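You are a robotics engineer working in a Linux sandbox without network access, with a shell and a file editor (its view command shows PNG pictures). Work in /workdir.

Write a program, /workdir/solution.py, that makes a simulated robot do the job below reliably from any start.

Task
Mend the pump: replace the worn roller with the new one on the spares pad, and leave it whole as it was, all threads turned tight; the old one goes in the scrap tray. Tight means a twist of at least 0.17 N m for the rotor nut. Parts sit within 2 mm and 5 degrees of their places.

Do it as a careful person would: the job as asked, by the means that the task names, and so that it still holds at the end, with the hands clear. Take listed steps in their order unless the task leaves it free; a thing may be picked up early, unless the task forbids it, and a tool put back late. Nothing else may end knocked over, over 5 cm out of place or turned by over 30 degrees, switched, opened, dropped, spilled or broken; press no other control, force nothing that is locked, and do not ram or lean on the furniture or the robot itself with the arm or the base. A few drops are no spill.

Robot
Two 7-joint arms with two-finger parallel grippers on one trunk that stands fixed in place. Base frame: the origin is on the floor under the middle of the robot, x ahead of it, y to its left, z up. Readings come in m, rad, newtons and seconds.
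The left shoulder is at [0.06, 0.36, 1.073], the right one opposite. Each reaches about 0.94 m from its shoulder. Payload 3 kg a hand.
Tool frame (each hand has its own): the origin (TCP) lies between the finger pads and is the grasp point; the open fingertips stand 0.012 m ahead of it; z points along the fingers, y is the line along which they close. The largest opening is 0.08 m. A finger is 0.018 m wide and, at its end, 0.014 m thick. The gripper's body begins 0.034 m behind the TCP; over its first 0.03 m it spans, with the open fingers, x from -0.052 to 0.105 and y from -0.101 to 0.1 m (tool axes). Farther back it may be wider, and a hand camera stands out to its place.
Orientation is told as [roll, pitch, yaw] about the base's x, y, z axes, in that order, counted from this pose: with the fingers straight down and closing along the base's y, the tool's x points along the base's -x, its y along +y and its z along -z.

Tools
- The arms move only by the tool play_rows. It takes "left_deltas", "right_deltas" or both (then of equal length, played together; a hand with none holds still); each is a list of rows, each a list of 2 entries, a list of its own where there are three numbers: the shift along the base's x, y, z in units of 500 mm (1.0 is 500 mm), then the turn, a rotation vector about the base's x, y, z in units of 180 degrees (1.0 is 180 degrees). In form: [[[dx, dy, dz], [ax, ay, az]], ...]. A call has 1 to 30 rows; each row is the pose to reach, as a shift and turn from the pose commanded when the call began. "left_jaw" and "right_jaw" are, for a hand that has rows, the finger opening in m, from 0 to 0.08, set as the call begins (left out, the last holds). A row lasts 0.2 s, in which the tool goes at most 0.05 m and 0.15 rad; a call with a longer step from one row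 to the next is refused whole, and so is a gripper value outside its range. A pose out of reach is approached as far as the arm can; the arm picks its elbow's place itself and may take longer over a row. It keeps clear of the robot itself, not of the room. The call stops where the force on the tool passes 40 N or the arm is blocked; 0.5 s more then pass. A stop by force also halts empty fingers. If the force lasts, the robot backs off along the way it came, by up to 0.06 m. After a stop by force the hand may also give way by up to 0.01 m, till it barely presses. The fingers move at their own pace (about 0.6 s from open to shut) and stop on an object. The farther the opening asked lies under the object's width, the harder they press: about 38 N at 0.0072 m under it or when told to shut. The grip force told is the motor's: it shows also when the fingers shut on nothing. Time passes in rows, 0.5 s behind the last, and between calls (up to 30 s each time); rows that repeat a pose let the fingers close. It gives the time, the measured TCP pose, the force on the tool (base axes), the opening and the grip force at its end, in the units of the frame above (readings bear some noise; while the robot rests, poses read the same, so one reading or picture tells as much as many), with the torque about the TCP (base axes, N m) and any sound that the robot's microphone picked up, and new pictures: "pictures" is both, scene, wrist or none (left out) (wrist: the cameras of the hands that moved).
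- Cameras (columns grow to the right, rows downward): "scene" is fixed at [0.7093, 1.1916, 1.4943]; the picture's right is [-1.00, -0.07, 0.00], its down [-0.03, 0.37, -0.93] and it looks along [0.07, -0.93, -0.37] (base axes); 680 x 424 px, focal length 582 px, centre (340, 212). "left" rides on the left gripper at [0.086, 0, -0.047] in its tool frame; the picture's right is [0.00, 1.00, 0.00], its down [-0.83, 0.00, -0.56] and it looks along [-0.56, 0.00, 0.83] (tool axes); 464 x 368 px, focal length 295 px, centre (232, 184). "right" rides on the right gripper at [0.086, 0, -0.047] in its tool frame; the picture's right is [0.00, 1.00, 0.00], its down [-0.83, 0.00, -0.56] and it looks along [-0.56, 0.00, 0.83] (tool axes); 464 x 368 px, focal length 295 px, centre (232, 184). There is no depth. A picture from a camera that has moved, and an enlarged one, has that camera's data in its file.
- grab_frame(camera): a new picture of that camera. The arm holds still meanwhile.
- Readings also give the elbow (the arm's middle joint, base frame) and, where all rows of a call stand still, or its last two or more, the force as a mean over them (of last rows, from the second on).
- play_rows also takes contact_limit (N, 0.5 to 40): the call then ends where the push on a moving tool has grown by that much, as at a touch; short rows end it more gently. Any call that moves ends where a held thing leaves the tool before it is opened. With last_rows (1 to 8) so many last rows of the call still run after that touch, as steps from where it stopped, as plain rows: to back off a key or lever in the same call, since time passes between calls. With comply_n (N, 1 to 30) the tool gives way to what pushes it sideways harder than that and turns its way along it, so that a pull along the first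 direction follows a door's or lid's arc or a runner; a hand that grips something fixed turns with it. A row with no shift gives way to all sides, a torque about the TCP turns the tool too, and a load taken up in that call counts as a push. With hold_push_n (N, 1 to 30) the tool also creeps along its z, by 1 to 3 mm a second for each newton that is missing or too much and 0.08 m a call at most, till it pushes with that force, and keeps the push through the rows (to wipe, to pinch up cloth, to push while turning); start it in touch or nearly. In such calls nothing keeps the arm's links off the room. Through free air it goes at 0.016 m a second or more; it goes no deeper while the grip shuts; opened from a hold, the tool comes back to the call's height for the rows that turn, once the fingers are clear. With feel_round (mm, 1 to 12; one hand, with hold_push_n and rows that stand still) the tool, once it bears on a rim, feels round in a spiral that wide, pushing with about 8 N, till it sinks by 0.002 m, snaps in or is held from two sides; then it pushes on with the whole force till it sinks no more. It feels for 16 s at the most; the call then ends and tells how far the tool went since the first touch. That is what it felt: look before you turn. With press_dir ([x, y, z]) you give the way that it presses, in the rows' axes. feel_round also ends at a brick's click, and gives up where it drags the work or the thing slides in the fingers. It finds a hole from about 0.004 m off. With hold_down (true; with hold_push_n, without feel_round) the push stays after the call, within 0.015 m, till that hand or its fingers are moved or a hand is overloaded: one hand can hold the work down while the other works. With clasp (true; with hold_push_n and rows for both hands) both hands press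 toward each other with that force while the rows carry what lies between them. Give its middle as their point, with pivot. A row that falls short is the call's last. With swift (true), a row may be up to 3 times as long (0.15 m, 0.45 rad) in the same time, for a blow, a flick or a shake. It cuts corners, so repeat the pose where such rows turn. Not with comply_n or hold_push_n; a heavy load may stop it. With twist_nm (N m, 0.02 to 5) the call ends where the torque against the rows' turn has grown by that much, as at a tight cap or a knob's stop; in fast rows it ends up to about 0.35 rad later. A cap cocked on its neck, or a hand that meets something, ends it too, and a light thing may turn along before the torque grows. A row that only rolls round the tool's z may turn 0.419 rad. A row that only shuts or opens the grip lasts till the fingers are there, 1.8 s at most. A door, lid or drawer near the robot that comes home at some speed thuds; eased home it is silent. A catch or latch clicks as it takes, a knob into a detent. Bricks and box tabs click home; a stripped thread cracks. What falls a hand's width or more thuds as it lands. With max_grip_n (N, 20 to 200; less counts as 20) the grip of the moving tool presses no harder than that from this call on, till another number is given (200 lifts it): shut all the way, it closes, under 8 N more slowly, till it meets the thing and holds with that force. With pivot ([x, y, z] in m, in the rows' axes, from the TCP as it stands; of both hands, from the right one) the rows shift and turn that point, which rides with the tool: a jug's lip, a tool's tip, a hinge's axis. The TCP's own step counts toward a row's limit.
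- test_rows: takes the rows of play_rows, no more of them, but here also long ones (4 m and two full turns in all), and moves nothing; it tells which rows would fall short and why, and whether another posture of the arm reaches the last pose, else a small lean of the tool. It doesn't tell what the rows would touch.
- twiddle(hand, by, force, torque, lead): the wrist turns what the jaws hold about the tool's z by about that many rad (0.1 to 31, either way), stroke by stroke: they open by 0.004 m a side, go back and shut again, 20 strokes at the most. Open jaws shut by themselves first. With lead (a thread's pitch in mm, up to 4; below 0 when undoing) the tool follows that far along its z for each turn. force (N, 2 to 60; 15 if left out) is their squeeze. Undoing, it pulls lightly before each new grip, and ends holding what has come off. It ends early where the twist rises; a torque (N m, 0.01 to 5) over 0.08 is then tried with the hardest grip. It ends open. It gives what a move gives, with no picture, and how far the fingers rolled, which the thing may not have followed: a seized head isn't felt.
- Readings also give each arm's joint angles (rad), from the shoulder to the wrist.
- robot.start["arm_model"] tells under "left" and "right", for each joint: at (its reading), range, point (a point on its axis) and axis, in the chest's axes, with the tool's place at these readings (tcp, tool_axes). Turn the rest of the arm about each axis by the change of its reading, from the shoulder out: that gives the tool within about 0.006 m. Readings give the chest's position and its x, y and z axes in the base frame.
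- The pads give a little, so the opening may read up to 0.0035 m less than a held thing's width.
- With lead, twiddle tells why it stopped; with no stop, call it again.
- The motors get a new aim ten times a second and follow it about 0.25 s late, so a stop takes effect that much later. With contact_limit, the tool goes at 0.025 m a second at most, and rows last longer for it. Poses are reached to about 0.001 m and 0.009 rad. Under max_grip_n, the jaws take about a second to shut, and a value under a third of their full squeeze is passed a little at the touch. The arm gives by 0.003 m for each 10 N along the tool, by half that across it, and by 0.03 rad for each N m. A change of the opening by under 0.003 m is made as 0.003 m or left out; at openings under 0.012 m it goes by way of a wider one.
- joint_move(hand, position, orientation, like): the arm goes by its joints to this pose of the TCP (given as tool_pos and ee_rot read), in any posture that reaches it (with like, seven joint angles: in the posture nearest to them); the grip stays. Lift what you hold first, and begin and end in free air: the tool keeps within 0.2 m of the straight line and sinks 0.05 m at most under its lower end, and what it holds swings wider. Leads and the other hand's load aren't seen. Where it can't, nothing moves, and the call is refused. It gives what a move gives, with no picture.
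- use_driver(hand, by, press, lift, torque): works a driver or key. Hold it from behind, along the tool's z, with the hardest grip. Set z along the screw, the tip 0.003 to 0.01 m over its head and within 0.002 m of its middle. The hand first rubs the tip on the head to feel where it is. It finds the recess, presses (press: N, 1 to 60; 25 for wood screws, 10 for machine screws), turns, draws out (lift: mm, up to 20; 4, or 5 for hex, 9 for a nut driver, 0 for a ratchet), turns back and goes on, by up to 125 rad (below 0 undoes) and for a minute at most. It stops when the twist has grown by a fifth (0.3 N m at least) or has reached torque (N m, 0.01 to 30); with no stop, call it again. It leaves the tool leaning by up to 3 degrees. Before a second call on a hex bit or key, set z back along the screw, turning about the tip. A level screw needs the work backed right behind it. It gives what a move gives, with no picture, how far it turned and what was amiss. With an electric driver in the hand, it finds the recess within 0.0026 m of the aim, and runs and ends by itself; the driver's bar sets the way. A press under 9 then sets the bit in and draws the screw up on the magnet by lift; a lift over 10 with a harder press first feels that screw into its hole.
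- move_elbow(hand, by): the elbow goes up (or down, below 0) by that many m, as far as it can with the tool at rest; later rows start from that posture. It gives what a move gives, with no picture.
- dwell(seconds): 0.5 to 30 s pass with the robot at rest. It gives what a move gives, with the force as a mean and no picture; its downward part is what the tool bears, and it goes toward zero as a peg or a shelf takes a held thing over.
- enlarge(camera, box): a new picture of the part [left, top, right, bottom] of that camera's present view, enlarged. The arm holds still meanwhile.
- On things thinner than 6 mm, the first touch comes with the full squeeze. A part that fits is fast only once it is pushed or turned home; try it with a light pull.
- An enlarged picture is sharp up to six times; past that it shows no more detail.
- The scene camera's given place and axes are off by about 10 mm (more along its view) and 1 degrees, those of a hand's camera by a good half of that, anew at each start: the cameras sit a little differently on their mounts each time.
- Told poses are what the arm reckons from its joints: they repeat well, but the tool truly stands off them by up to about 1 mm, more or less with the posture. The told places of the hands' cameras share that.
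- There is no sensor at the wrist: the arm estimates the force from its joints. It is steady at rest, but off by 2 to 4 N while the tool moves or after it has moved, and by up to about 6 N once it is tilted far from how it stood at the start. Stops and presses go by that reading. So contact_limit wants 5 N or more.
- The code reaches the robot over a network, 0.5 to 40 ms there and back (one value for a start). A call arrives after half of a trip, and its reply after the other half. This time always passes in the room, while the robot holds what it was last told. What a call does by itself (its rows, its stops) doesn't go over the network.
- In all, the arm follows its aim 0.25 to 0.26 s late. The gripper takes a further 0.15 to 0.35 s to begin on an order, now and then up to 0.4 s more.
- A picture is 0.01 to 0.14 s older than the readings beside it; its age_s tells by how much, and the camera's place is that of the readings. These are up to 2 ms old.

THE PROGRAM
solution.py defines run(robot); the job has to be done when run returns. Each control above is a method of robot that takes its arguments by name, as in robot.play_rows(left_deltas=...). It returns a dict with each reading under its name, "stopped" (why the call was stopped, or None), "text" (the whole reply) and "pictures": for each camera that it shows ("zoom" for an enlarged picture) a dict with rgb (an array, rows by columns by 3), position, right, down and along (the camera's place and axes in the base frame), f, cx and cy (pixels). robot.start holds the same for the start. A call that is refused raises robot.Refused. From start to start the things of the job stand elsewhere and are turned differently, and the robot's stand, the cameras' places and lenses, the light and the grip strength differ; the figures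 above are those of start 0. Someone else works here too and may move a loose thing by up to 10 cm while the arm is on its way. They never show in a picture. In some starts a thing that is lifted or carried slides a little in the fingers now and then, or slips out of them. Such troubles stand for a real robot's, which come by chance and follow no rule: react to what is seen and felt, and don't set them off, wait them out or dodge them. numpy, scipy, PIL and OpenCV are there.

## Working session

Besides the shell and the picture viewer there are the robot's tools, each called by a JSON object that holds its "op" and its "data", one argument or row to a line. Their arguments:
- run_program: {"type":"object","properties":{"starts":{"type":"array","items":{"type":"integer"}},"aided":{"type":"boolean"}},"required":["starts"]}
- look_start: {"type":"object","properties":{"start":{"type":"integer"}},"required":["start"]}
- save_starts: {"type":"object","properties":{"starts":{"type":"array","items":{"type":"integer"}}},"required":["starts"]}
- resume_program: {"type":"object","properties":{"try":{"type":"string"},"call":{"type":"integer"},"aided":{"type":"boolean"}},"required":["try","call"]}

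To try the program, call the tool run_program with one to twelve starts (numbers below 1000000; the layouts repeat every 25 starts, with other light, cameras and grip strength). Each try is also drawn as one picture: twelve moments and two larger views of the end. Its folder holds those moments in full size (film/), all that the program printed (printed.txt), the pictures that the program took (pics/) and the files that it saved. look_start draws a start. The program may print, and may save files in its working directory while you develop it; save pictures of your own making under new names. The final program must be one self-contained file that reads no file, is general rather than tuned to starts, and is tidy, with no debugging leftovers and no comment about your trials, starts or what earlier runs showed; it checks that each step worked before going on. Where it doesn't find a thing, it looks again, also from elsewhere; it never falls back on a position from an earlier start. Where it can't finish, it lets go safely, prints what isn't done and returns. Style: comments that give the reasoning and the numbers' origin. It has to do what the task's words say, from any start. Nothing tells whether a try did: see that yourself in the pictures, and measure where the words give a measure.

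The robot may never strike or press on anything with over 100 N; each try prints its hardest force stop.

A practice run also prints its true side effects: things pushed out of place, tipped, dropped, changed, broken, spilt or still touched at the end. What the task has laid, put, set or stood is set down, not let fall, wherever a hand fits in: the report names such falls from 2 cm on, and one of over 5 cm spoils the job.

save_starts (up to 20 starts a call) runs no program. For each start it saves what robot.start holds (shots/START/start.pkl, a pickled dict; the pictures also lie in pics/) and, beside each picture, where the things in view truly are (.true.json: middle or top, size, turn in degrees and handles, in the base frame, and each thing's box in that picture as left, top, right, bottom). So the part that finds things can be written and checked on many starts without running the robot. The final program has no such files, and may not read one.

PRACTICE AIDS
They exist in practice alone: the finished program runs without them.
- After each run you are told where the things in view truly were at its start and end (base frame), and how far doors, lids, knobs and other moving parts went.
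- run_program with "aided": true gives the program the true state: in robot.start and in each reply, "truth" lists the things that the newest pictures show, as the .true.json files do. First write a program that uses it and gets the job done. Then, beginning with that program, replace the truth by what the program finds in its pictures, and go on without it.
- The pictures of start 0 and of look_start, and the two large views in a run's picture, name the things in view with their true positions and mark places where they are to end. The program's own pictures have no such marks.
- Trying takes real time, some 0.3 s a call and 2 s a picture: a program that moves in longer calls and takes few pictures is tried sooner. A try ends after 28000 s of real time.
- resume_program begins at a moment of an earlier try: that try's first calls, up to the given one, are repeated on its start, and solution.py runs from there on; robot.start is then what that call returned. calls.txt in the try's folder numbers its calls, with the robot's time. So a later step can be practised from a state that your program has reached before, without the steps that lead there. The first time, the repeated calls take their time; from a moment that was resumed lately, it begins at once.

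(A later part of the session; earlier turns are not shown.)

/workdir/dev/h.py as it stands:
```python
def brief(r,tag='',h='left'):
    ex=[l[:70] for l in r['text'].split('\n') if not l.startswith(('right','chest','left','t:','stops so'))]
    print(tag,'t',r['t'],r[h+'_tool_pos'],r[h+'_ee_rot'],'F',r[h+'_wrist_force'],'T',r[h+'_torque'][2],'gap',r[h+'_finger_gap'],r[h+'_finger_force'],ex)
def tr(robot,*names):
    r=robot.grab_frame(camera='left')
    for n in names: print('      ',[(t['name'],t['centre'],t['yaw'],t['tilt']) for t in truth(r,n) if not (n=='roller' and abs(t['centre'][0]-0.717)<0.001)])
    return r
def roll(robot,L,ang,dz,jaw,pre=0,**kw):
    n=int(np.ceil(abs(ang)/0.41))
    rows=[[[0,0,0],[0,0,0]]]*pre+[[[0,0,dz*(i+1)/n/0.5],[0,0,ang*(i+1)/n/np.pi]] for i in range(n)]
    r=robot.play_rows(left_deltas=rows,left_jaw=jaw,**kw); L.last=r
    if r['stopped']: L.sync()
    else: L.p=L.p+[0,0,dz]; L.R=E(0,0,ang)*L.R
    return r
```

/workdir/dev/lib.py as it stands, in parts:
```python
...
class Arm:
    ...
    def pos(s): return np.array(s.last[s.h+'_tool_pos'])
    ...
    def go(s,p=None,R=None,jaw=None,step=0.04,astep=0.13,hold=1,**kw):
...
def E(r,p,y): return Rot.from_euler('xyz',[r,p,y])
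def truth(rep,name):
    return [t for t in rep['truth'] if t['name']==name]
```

{"op": "resume_program", "data": {
  "try": "009_start28",
  "call": 88,
  "aided": true
}}

```text
start 28: the program ran to its end; ended at 246 s after 80 calls; force stops 0; side effects: pp roller2 on the floor; pp nut is still touched; picture: runs/010_start28/film.png
truly, at the start (base frame, m): roller middle [0.717, 0.144, 0.947], turned -90.0 degrees; roller middle [0.717, 0.096, 0.947], turned -90.0 degrees; roller middle [0.786, 0.242, 0.884], turned 120.0 degrees; rotor plate middle [0.696, 0.12, 0.969], turned -90.0 degrees; rotor nut middle [0.703, 0.12, 0.984], turned -90.0 degrees; pump guard middle [0.703, 0.12, 0.972], turned -90.0 degrees; worn roller middle [0.675, 0.12, 0.947], turned -90.0 degrees; scrap top [0.668, -0.08, 0.874], turned -90.0 degrees; scrap tray middle [0.668, -0.08, 0.882], turned -90.0 degrees; spares pad middle [0.658, 0.3, 0.871], turned -90.0 degrees
truly, at the end (base frame, m): roller middle [0.717, 0.144, 0.947], turned -90.0 degrees; roller middle [0.717, 0.096, 0.947], turned -90.0 degrees; roller middle [0.158, 0.19, 0.014], turned -24.0 degrees; rotor plate middle [0.696, 0.12, 0.97], turned -91.0 degrees; rotor nut middle [0.703, 0.12, 0.99], turned 177.0 degrees; pump guard middle [0.654, 0.47, 0.922], turned -90.0 degrees; worn roller middle [0.668, -0.07, 0.888], turned -90.0 degrees; scrap top [0.668, -0.08, 0.874], turned -90.0 degrees; peristaltic pump middle [0.695, 0.12, 0.93], turned -90.0 degrees; spares pad middle [0.658, 0.3, 0.871], turned -90.0 degrees; scrap tray middle [0.668, -0.08, 0.882], turned -90.0 degrees; leaflet middle [1.003, 0.267, 1.003], turned -85.0 degrees
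truly, parts that move: left lab cupboard door turns from 0 (shut) to 108 (open) degrees: 0 at the start, 0 to 0 on the way, 0 at the end; right lab cupboard door turns from 0 (shut) to 108 (open) degrees: 0 at the start, 0 to 0 on the way, 0 at the end
752, 0.12, 0.9931] [0.0, 0.0, 0.002] F [-0.7, 1.1, 0.0] T -0.02 gap 0.0318 0.1 ['heard: thud']
       [('roller', [0.158, 0.191, 0.016], -23.0, 170)]
plate t 192.8 [0.6586, 0.2991, 0.8914] [-0.002, 0.0, 0.0] F [1.0, 1.9, 0.1] T 0.02 gap 0.0252 20.8 []
       [('rotor plate', [0.695, 0.119, 1.005], -90.0, 0)]
plate 0 0 0 t 200.6 [0.7033, 0.1202, 0.981] [-0.002, 0.0, 0.0] F [1.3, 3.4, -1.2] T 0.1 gap 0.0252 20.4 []
       [('rotor plate', [0.695, 0.119, 1.006], -90.0, 0)]
plate 0 0.0015 0 t 205.0 [0.7036, 0.1206, 0.9811] [-0.002, -0.002, 0.0] F [1.3, 0.2, 0.5] T 0.13 gap 0.0252 21.1 []
       [('rotor plate', [0.695, 0.121, 1.006], -90.0, 0)]
plate 0 0.0025 0 t 209.4 [0.7037, 0.1205, 0.9812] [-0.002, -0.002, 0.0] F [2.5, -3.5, 1.7] T 0.09 gap 0.0252 21.3 []
       [('rotor plate', [0.695, 0.122, 1.006], -90.0, 0)]
plate 0 0 0.04 t 213.9 [0.7038, 0.1202, 0.983] [0.0, -0.002, 0.032] F [1.4, 1.1, 3.4] T 0.13 gap 0.0252 21.5 []
       [('rotor plate', [0.695, 0.119, 1.006], -88.0, 0)]
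plate 0 0 0.07 t 218.3 [0.7036, 0.1201, 0.9834] [0.0, -0.003, 0.063] F [1.2, 0.9, 4.9] T 0.13 gap 0.0252 21.2 []
       [('rotor plate', [0.695, 0.119, 1.006], -87.0, 0)]
seat t 223.0 [0.7038, 0.1201, 0.9791] [-0.002, -0.002, -0.004] F [0.9, 1.3, 1.3] T 0.16 gap 0.0252 20.7 ['stopped in row 2 (left hand): the force on the tool changed by as much']
press t 224.1 [0.7038, 0.1201, 0.9791] [-0.002, -0.002, -0.005] F [-0.8, 2.1, 6.4] T 0.14 gap 0.0252 20.7 []
open t 226.1 [0.7038, 0.1201, 0.9791] [-0.002, -0.002, -0.004] F [0.4, 1.3, 0.9] T 0.14 gap 0.0403 0.0 []
       [('rotor plate', [0.696, 0.12, 0.97], -91.0, 0)]
nut t 232.6 [0.5876, 0.2901, 0.8836] [-0.002, -0.002, -0.004] F [-1.2, 0.4, 0.4] T 0.03 gap 0.0244 20.2 []
       [('rotor nut', [0.703, 0.12, 1.005], 178.0, 0)]
nut 0 0.0025 t 239.6 [0.7031, 0.1224, 1.0033] [-0.002, -0.002, -0.004] F [-0.9, 2.4, 2.0] T 0.04 gap 0.0244 19.9 ['stopped in row 1 (left hand): the force on the tool changed by as much']
       [('rotor nut', [0.704, 0.122, 0.997], 178.0, 0)]
nut 0 0.0015 t 242.8 [0.7023, 0.12, 0.9969] [-0.005, -0.003, -0.005] F [-0.4, 1.5, 0.7] T -0.03 gap 0.0244 20.4 ['stopped in row 2 (left hand): the force on the tool changed by as much']
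       [('rotor nut', [0.703, 0.12, 0.99], 178.0, 0)]
nut 0 0 t 246.1 [0.7026, 0.1202, 0.9977] [-0.005, -0.003, -0.005] F [-0.4, 1.5, -1.0] T 0.13 gap 0.0244 19.6 ['stopped in row 2 (left hand): the force on the tool changed by as much']
       [('rotor nut', [0.703, 0.12, 0.99], 177.0, 0)]
```

```bash
cd /workdir/runs; cat 010*/printed.txt | cut -c1-200 | head -36; tail -1 010*/calls.txt
```

```text
roller 0 0 t 164.8 [0.6752, 0.1202, 0.9835] [-0.001, -0.003, 0.002] F [0.3, -0.1, 1.0] T 0.08 gap 0.0204 20.6 []
       [('roller', [0.674, 0.12, 0.985], -171.0, 0)]
roller 0 0.0015 t 168.0 [0.6754, 0.1204, 0.9843] [0.0, 0.005, 0.0] F [2.8, -3.7, -0.7] T 0.11 gap 0.0204 20.6 []
       [('roller', [0.674, 0.121, 0.985], -170.0, 1)]
roller 0 0.002 t 171.2 [0.6751, 0.1205, 0.9847] [0.0, 0.005, 0.0] F [2.1, -2.5, -1.8] T 0.06 gap 0.0204 20.1 []
       [('roller', [0.675, 0.122, 0.985], -170.0, 1)]
roller 0 0.003 t 174.2 [0.6754, 0.1228, 0.9929] [0.004, 0.005, 0.0] F [1.4, -0.2, -0.3] T 0.06 gap 0.0204 20.4 ['stopped in row 2 (left hand): the force on the tool changed by as much']
       [('roller', [0.674, 0.123, 0.986], -170.0, 1)]
roller 0.0025 0 t 177.4 [0.6777, 0.1199, 0.9911] [0.0, 0.0, 0.002] F [-0.7, 1.5, -0.7] T -0.1 gap 0.02 20.0 ['stopped in row 2 (left hand): the force on the tool changed by as much']
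       [('roller', [0.676, 0.12, 0.987], -167.0, 6)]
roller -0.002 0 t 180.3 [0.6729, 0.1205, 0.9933] [0.0, 0.0, 0.002] F [-0.4, 1.9, 0.6] T -0.08 gap 0.02 19.4 ['stopped in row 1 (left hand): the force on the tool changed by as much']
       [('roller', [0.672, 0.119, 0.986], -167.0, 6)]
seat t 183.3 [0.6751, 0.12, 0.9931] [0.0, 0.0, 0.002] F [-0.5, 1.1, 0.7] T -0.03 gap 0.02 20.0 ['stopped in row 1 (left hand): the force on the tool changed by as much']
       [('roller', [0.674, 0.12, 0.981], -167.0, 6)]
press t 184.5 [0.6752, 0.1199, 0.993] [0.0, -0.002, 0.002] F [-1.7, 1.6, 5.3] T -0.03 gap 0.02 20.0 []
open t 186.2 [0.6752, 0.12, 0.9931] [0.0, 0.0, 0.002] F [-0.7, 1.1, 0.0] T -0.02 gap 0.0318 0.1 ['heard: thud']
       [('roller', [0.158, 0.191, 0.016], -23.0, 170)]
plate t 192.8 [0.6586, 0.2991, 0.8914] [-0.002, 0.0, 0.0] F [1.0, 1.9, 0.1] T 0.02 gap 0.0252 20.8 []
       [('rotor plate', [0.695, 0.119, 1.005], -90.0, 0)]
plate 0 0 0 t 200.6 [0.7033, 0.1202, 0.981] [-0.002, 0.0, 0.0] F [1.3, 3.4, -1.2] T 0.1 gap 0.0252 20.4 []
       [('rotor plate', [0.695, 0.119, 1.006], -90.0, 0)]
plate 0 0.0015 0 t 205.0 [0.7036, 0.1206, 0.9811] [-0.002, -0.002, 0.0] F [1.3, 0.2, 0.5] T 0.13 gap 0.0252 21.1 []
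       [('rotor plate', [0.695, 0.121, 1.006], -90.0, 0)]
plate 0 0.0025 0 t 209.4 [0.7037, 0.1205, 0.9812] [-0.002, -0.002, 0.0] F [2.5, -3.5, 1.7] T 0.09 gap 0.0252 21.3 []
       [('rotor plate', [0.695, 0.122, 1.006], -90.0, 0)]
plate 0 0 0.04 t 213.9 [0.7038, 0.1202, 0.983] [0.0, -0.002, 0.032] F [1.4, 1.1, 3.4] T 0.13 gap 0.0252 21.5 []
       [('rotor plate', [0.695, 0.119, 1.006], -88.0, 0)]
plate 0 0 0.07 t 218.3 [0.7036, 0.1201, 0.9834] [0.0, -0.003, 0.063] F [1.2, 0.9, 4.9] T 0.13 gap 0.0252 21.2 []
       [('rotor plate', [0.695, 0.119, 1.006], -87.0, 0)]
seat t 223.0 [0.7038, 0.1201, 0.9791] [-0.002, -0.002, -0.004] F [0.9, 1.3, 1.3] T 0.16 gap 0.0252 20.7 ['stopped in row 2 (left hand): the force on the tool changed by as much']
press t 224.1 [0.7038, 0.1201, 0.9791] [-0.002, -0.002, -0.005] F [-0.8, 2.1, 6.4] T 0.14 gap 0.0252 20.7 []
open t 226.1 [0.7038, 0.1201, 0.9791] [-0.002, -0.002, -0.004] F [0.4, 1.3, 0.9] T 0.14 gap 0.0403 0.0 []
       [('rotor plate', [0.696, 0.12, 0.97], -91.0, 0)]
nut t 232.6 [0.5876, 0.2901, 0.8836] [-0.002, -0.002, -0.004] F [-1.2, 0.4, 0.4] T 0.03 gap 0.0244 20.2 []
       [('rotor nut', [0.703, 0.12, 1.005], 178.0, 0)]
nut 0 0.0025 t 239.6 [0.7031, 0.1224, 1.0033] [-0.002, -0.002, -0.004] F [-0.9, 2.4, 2.0] T 0.04 gap 0.0244 19.9 ['stopped in row 1 (left hand): the force on the tool changed by as much']
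168 246.1 s grab_frame
```

```bash
cd /workdir; cat > dev/e6.py <<'EOF'
def run(robot):
    L=Arm(robot,'left'); x,y=0.703,0.12
    L.go([x,y,0.996],E(0,0,0),jaw=0.034,hold=2)
    brief(roll(robot,L,1.4,0,0.034),'back')
    for k in range(6):
        L.go(jaw=0.021,hold=0)
        if k==0: brief(L.go(L.p-[0,0,0.001],hold=2),'push')
        brief(roll(robot,L,-5.3,-0.00084,0.021),'on')
        if k<2:
            brief(L.go(L.p+[0,0,0.003],hold=2),'pull'); L.go(L.p-[0,0,0.003])
        roll(robot,L,5.3,0,0.034,pre=3)
        tr(robot,'rotor nut')
    for tq in [0.22,0.3,0.45,0.7,1.0,1.5]:
        r=robot.twiddle(hand='left',by=12,force=20,torque=tq,lead=1.0); print(tq,[l for l in r['text'].split('\n') if not l.startswith(('right','chest','left_j','left_el'))])
        tr(robot,'rotor nut','rotor plate','peristaltic pump')
EOF
cat dev/lib.py dev/h.py dev/e6.py > solution.py
```

```text
(no output)
```

{"op": "resume_program", "data": {
  "try": "010_start28",
  "call": 168,
  "aided": true
}}

```text
start 28: the program ran to its end; ended at 538 s after 43 calls; force stops 0; side effects: pp roller2 on the floor; picture: runs/011_start28/film.png
truly, at the start (base frame, m): roller middle [0.717, 0.144, 0.947], turned -90.0 degrees; roller middle [0.717, 0.096, 0.947], turned -90.0 degrees; roller middle [0.786, 0.242, 0.884], turned 120.0 degrees; rotor plate middle [0.696, 0.12, 0.969], turned -90.0 degrees; rotor nut middle [0.703, 0.12, 0.984], turned -90.0 degrees; pump guard middle [0.703, 0.12, 0.972], turned -90.0 degrees; worn roller middle [0.675, 0.12, 0.947], turned -90.0 degrees; scrap top [0.668, -0.08, 0.874], turned -90.0 degrees; scrap tray middle [0.668, -0.08, 0.882], turned -90.0 degrees; spares pad middle [0.658, 0.3, 0.871], turned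 -90.0 degrees
truly, at the end (base frame, m): roller middle [0.717, 0.144, 0.947], turned -91.0 degrees; rotor plate middle [0.695, 0.12, 0.969], turned -91.0 degrees; rotor nut middle [0.702, 0.12, 0.984], turned 150.0 degrees; pump guard middle [0.654, 0.47, 0.922], turned -90.0 degrees; worn roller middle [0.668, -0.07, 0.888], turned -90.0 degrees; scrap top [0.668, -0.08, 0.874], turned -90.0 degrees; peristaltic pump middle [0.694, 0.12, 0.93], turned -91.0 degrees; spares pad middle [0.658, 0.3, 0.871], turned -90.0 degrees; scrap tray middle [0.668, -0.08, 0.882], turned -90.0 degrees; leaflet middle [1.003, 0.267, 1.003], turned -85.0 degrees
truly, parts that move: left lab cupboard door turns from 0 (shut) to 108 (open) degrees: 0 at the start, 0 to 0 on the way, 0 at the end
_tool_pos: [0.7026, 0.12, 0.9909]', 'left_ee_rot: [0.0, -0.009, -1.225]', 'left_wrist_force: [1.2, -0.4, -1.4]', 'left_mean force: [1.23, -0.44, -1.36]', 'left_torque: [0.15, 0.26, -0.23]', 'left_finger_gap: 0.0377', 'left_finger_force: 0.1', 'fingers rolled: 3.7', 'strokes: 4', 'stopped: the twist at the wrist rose to the torque asked for']
       [('rotor nut', [0.703, 0.12, 0.984], 154.0, 0)]
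       [('rotor plate', [0.696, 0.12, 0.969], -91.0, 0)]
       [('peristaltic pump', [0.695, 0.12, 0.93], -90.0, 0)]
0.45 ['t: 408.4', 'left_tool_pos: [0.7005, 0.1203, 0.9923]', 'left_ee_rot: [-0.002, 0.007, 2.48]', 'left_wrist_force: [-0.8, 1.4, 0.8]', 'left_mean force: [-0.32, 1.76, 0.7]', 'left_torque: [0.14, -0.23, -0.06]', 'left_finger_gap: 0.0381', 'left_finger_force: 0.1', 'fingers rolled: 12.008', 'strokes: 5']
       [('rotor nut', [0.703, 0.12, 0.984], 153.0, 0)]
       [('rotor plate', [0.695, 0.12, 0.969], -91.0, 0)]
       [('peristaltic pump', [0.695, 0.12, 0.93], -91.0, 0)]
0.7 ['t: 460.6', 'left_tool_pos: [0.703, 0.1208, 0.9931]', 'left_ee_rot: [0.009, 0.005, 3.051]', 'left_wrist_force: [0.0, 1.2, 0.7]', 'left_mean force: [0.29, 0.97, 0.66]', 'left_torque: [0.13, -0.11, -0.1]', 'left_finger_gap: 0.0374', 'left_finger_force: 0.0', 'fingers rolled: 12.008', 'strokes: 5']
       [('rotor nut', [0.702, 0.12, 0.984], 152.0, 0)]
       [('rotor plate', [0.695, 0.12, 0.969], -91.0, 0)]
       [('peristaltic pump', [0.694, 0.12, 0.93], -91.0, 0)]
1.0 ['t: 512.6', 'left_tool_pos: [0.7024, 0.1199, 0.9933]', 'left_ee_rot: [0.007, 0.004, -2.658]', 'left_wrist_force: [-0.3, 1.1, 0.4]', 'left_mean force: [-0.23, 1.05, 0.37]', 'left_torque: [0.18, -0.16, -0.07]', 'left_finger_gap: 0.0385', 'left_finger_force: 0.2', 'fingers rolled: 12.008', 'strokes: 5']
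       [('rotor nut', [0.702, 0.12, 0.984], 151.0, 0)]
       [('rotor plate', [0.695, 0.12, 0.969], -91.0, 0)]
       [('peristaltic pump', [0.694, 0.12, 0.93], -91.0, 0)]
1.5 ['t: 538.0', 'left_tool_pos: [0.7027, 0.12, 0.9936]', 'left_ee_rot: [-0.007, -0.002, -0.981]', 'left_wrist_force: [-0.8, 0.6, 0.5]', 'left_mean force: [-0.75, 0.67, 0.56]', 'left_torque: [0.28, -0.08, -0.16]', 'left_finger_gap: 0.0381', 'left_finger_force: 0.0', 'fingers rolled: 1.257', 'strokes: 3', 'stopped: it turns too hard, or the strokes slip, at about 0.48 N m']
       [('rotor nut', [0.702, 0.12, 0.984], 150.0, 0)]
       [('rotor plate', [0.695, 0.12, 0.969], -91.0, 0)]
       [('peristaltic pump', [0.694, 0.12, 0.93], -91.0, 0)]
```

```bash
cd /workdir/runs; cat 011*/printed.txt | cut -c1-200 | head -17
```

```text
back t 248.5 [0.7032, 0.1202, 0.9961] [-0.002, 0.002, 1.408] F [-1.7, 0.7, 0.4] T -0.08 gap 0.0344 0.1 []
push t 250.6 [0.7029, 0.1204, 0.996] [-0.002, 0.004, 1.398] F [-2.1, 0.3, 3.0] T -0.1 gap 0.0244 20.2 []
on t 253.7 [0.7028, 0.1201, 0.9953] [-0.002, 0.005, 2.378] F [0.3, 0.8, 1.3] T -0.01 gap 0.0244 20.2 []
pull t 254.8 [0.7028, 0.1201, 0.9953] [-0.002, 0.005, 2.383] F [0.3, 0.5, -6.6] T -0.03 gap 0.0241 20.7 []
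       [('rotor nut', [0.703, 0.12, 0.99], -126.0, 0)]
on t 263.9 [0.7029, 0.1202, 0.994] [-0.002, 0.003, 2.379] F [-0.4, 0.6, 2.6] T 0.01 gap 0.0244 20.0 []
pull t 265.0 [0.7029, 0.1202, 0.994] [0.0, 0.003, 2.381] F [-0.1, -0.2, -3.6] T -0.04 gap 0.0244 20.5 []
       [('rotor nut', [0.703, 0.12, 0.989], -69.0, 0)]
on t 274.4 [0.703, 0.12, 0.9923] [-0.002, 0.004, 2.383] F [-0.7, 1.6, 0.6] T 0.0 gap 0.0244 21.0 []
       [('rotor nut', [0.703, 0.12, 0.988], -13.0, 0)]
on t 282.7 [0.7033, 0.1198, 0.9918] [-0.002, 0.003, 2.379] F [0.3, 2.5, -0.2] T -0.08 gap 0.0244 20.8 []
       [('rotor nut', [0.703, 0.12, 0.987], 43.0, 0)]
on t 290.9 [0.7029, 0.12, 0.9911] [-0.002, 0.005, 2.379] F [-0.3, 1.9, 0.5] T 0.06 gap 0.0244 20.4 []
       [('rotor nut', [0.703, 0.12, 0.986], 99.0, 0)]
on t 299.9 [0.7028, 0.1199, 0.9899] [-0.003, 0.005, 2.382] F [-2.3, 1.5, -0.7] T -0.04 gap 0.0241 20.6 []
       [('rotor nut', [0.703, 0.12, 0.985], 154.0, 0)]
0.22 ['t: 332.7', 'left_tool_pos: [0.7031, 0.1196, 0.9898]', 'left_ee_rot: [0.0, -0.002, -0.658]', 'left_wrist_force: [-0.1, 1.2, 0.4]', 'left_mean force: [-0.13, 1.18, 0.36]', 'left_torque: [0.01, 0.
```

```bash
cd /workdir/runs; cat 011*/printed.txt | sed -n 17,21p | cut -c1-500; tail -14 011*/calls.txt
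```

```text
0.22 ['t: 332.7', 'left_tool_pos: [0.7031, 0.1196, 0.9898]', 'left_ee_rot: [0.0, -0.002, -0.658]', 'left_wrist_force: [-0.1, 1.2, 0.4]', 'left_mean force: [-0.13, 1.18, 0.36]', 'left_torque: [0.01, 0.17, -0.17]', 'left_finger_gap: 0.0377', 'left_finger_force: 0.0', 'fingers rolled: 5.917', 'strokes: 4', 'stopped: the twist at the wrist rose to the torque asked for']
       [('rotor nut', [0.703, 0.12, 0.984], 159.0, 0)]
       [('rotor plate', [0.696, 0.12, 0.969], -91.0, 0)]
       [('peristaltic pump', [0.695, 0.12, 0.93], -90.0, 0)]
0.3 ['t: 361.4', 'left_tool_pos: [0.7026, 0.12, 0.9909]', 'left_ee_rot: [0.0, -0.009, -1.225]', 'left_wrist_force: [1.2, -0.4, -1.4]', 'left_mean force: [1.23, -0.44, -1.36]', 'left_torque: [0.15, 0.26, -0.23]', 'left_finger_gap: 0.0377', 'left_finger_force: 0.1', 'fingers rolled: 3.7', 'strokes: 4', 'stopped: the twist at the wrist rose to the torque asked for']
198 303.8 s play_rows
199 303.8 s grab_frame
200 332.7 s twiddle
201 332.8 s grab_frame
202 361.4 s twiddle
203 361.4 s grab_frame
204 408.4 s twiddle
205 408.5 s grab_frame
206 460.6 s twiddle
207 460.6 s grab_frame
208 512.6 s twiddle
209 512.6 s grab_frame
210 538.0 s twiddle
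211 538.0 s grab_frame
```

```bash
cd /workdir; cat > dev/e7.py <<'EOF'
DATA=[]
def keep(r,tag):
    for c,p in r['pictures'].items(): DATA.append(dict(tag=tag,cam=c,pic=p,truth=r.get('truth'),read={k:v for k,v in r.items() if k not in('pictures','truth')}))
def inhand(L,r,name,tag):
    keep(r,tag)
    ts=[t for t in truth(r,name) if name!='roller' or abs(t['centre'][2]-0.947)>0.0005 or abs(t['centre'][0]-0.717)>0.001]
    for t in ts: print(tag,r['t'],np.round((np.array(t['centre'])-L.pos())*1000,0),t['yaw'],t['tilt'],'gap',r['left_finger_gap'],r['left_finger_force'],r.get('heard',''),(r['stopped'] or '')[28:60], t['centre'] if r['stopped'] else '')
    if not ts: print(tag,'unseen',r['left_finger_gap'],r.get('heard',''))
def run(robot):
  try:
    L=Arm(robot,'left'); Rr=Arm(robot,'right')
    Rr.go([0.45,-0.45,1.22])
    x,y=truth(robot.start,'rotor nut')[0]['centre'][:2]
    c=np.array([x-0.03,y+0.22,1.07])
    for d,R in [((0,0,0.06),E(0,0,0)),((0,0,0),E(0,0,0)),((0,0,0),E(0,0,1.2)),((0,0,0),E(0,0,-1.2)),((0,0.05,-0.01),E(0.35,0,0)),((0,-0.03,-0.01),E(-0.35,0,0)),((0,0.0,-0.01),E(0,0.35,0))]:
        keep(L.go(c+d,R,pictures='wrist'),'cal')
    keep(L.go([x,y,1.07],E(0,0,0),jaw=0.05,pictures='wrist'),'knob'); keep(robot.enlarge(camera='left',box=[155,130,309,300]),'knobz')
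    L.go([x,y,1.014],step=0.02)
    G=[x-0.06,y+0.36]; g='pump guard'
    inhand(L,L.go(jaw=0.024,hold=3,pictures='wrist'),g,'g0')
    ok=True
    for i,p in enumerate([[x,y,1.095],[x,y+0.15,1.095],[x,y+0.15,1.01],G+[1.01],G+[0.97]]):
        r=L.go(p,step=0.02,pictures='wrist'); inhand(L,r,g,f'g{i+1}')
        if r['stopped']: ok=False; break
    if ok: L.go(G+[0.955],contact_limit=6)
    L.go(jaw=0.05,hold=2); r=L.go([L.p[0],L.p[1],1.08],pictures='wrist'); keep(r,'gpark'); print([(t['centre'],t['tilt']) for t in truth(r,g)])
    keep(L.go([x,y,1.05],pictures='wrist'),'nut'); keep(robot.enlarge(camera='left',box=[140,90,324,280]),'nutz')
    r=L.go([x,y+0.2,1.15],pictures='wrist'); keep(r,'survey')
    q=[t for t in truth(r,'roller') if t['centre'][2]<0.9][0]['centre'][:2]
    yaw=-1.4 if q[1]-y<0.2 else 1.4
    L.go(q+[1.05],E(0,0,yaw),jaw=0.035); keep(L.go(q+[0.95],pictures='wrist'),'roller'); keep(robot.enlarge(camera='left',box=[180,170,284,280]),'rollerz')
    L.go(q+[0.897],step=0.02); n='roller'
    inhand(L,L.go(jaw=0.017,hold=2,pictures='wrist'),n,'r0'); ok=True
    for i,(p,a) in enumerate([(q+[1.03],yaw),([x-0.05,y,1.03],0),(q+[1.03],yaw),(q+[0.905],yaw)]):
        r=L.go(p,E(0,0,a),step=0.02,pictures='wrist'); inhand(L,r,n,f'r{i+1}')
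        if r['stopped']: ok=False; break
        if i==1: keep(robot.enlarge(camera='left',box=[172,220,292,368]),'rheldz')
    if ok: L.go(q+[0.89],contact_limit=6)
    L.go(jaw=0.035,hold=2); r=L.go([L.p[0],L.p[1],1.1],pictures='wrist'); print([(t['centre'],t['tilt']) for t in truth(r,n) if t['centre'][2]<0.94])
  finally:
    pickle.dump(DATA,open('data.pkl','wb'))
EOF
cat dev/lib.py dev/h.py dev/e7.py > solution.py
```

```text
(no output)
```

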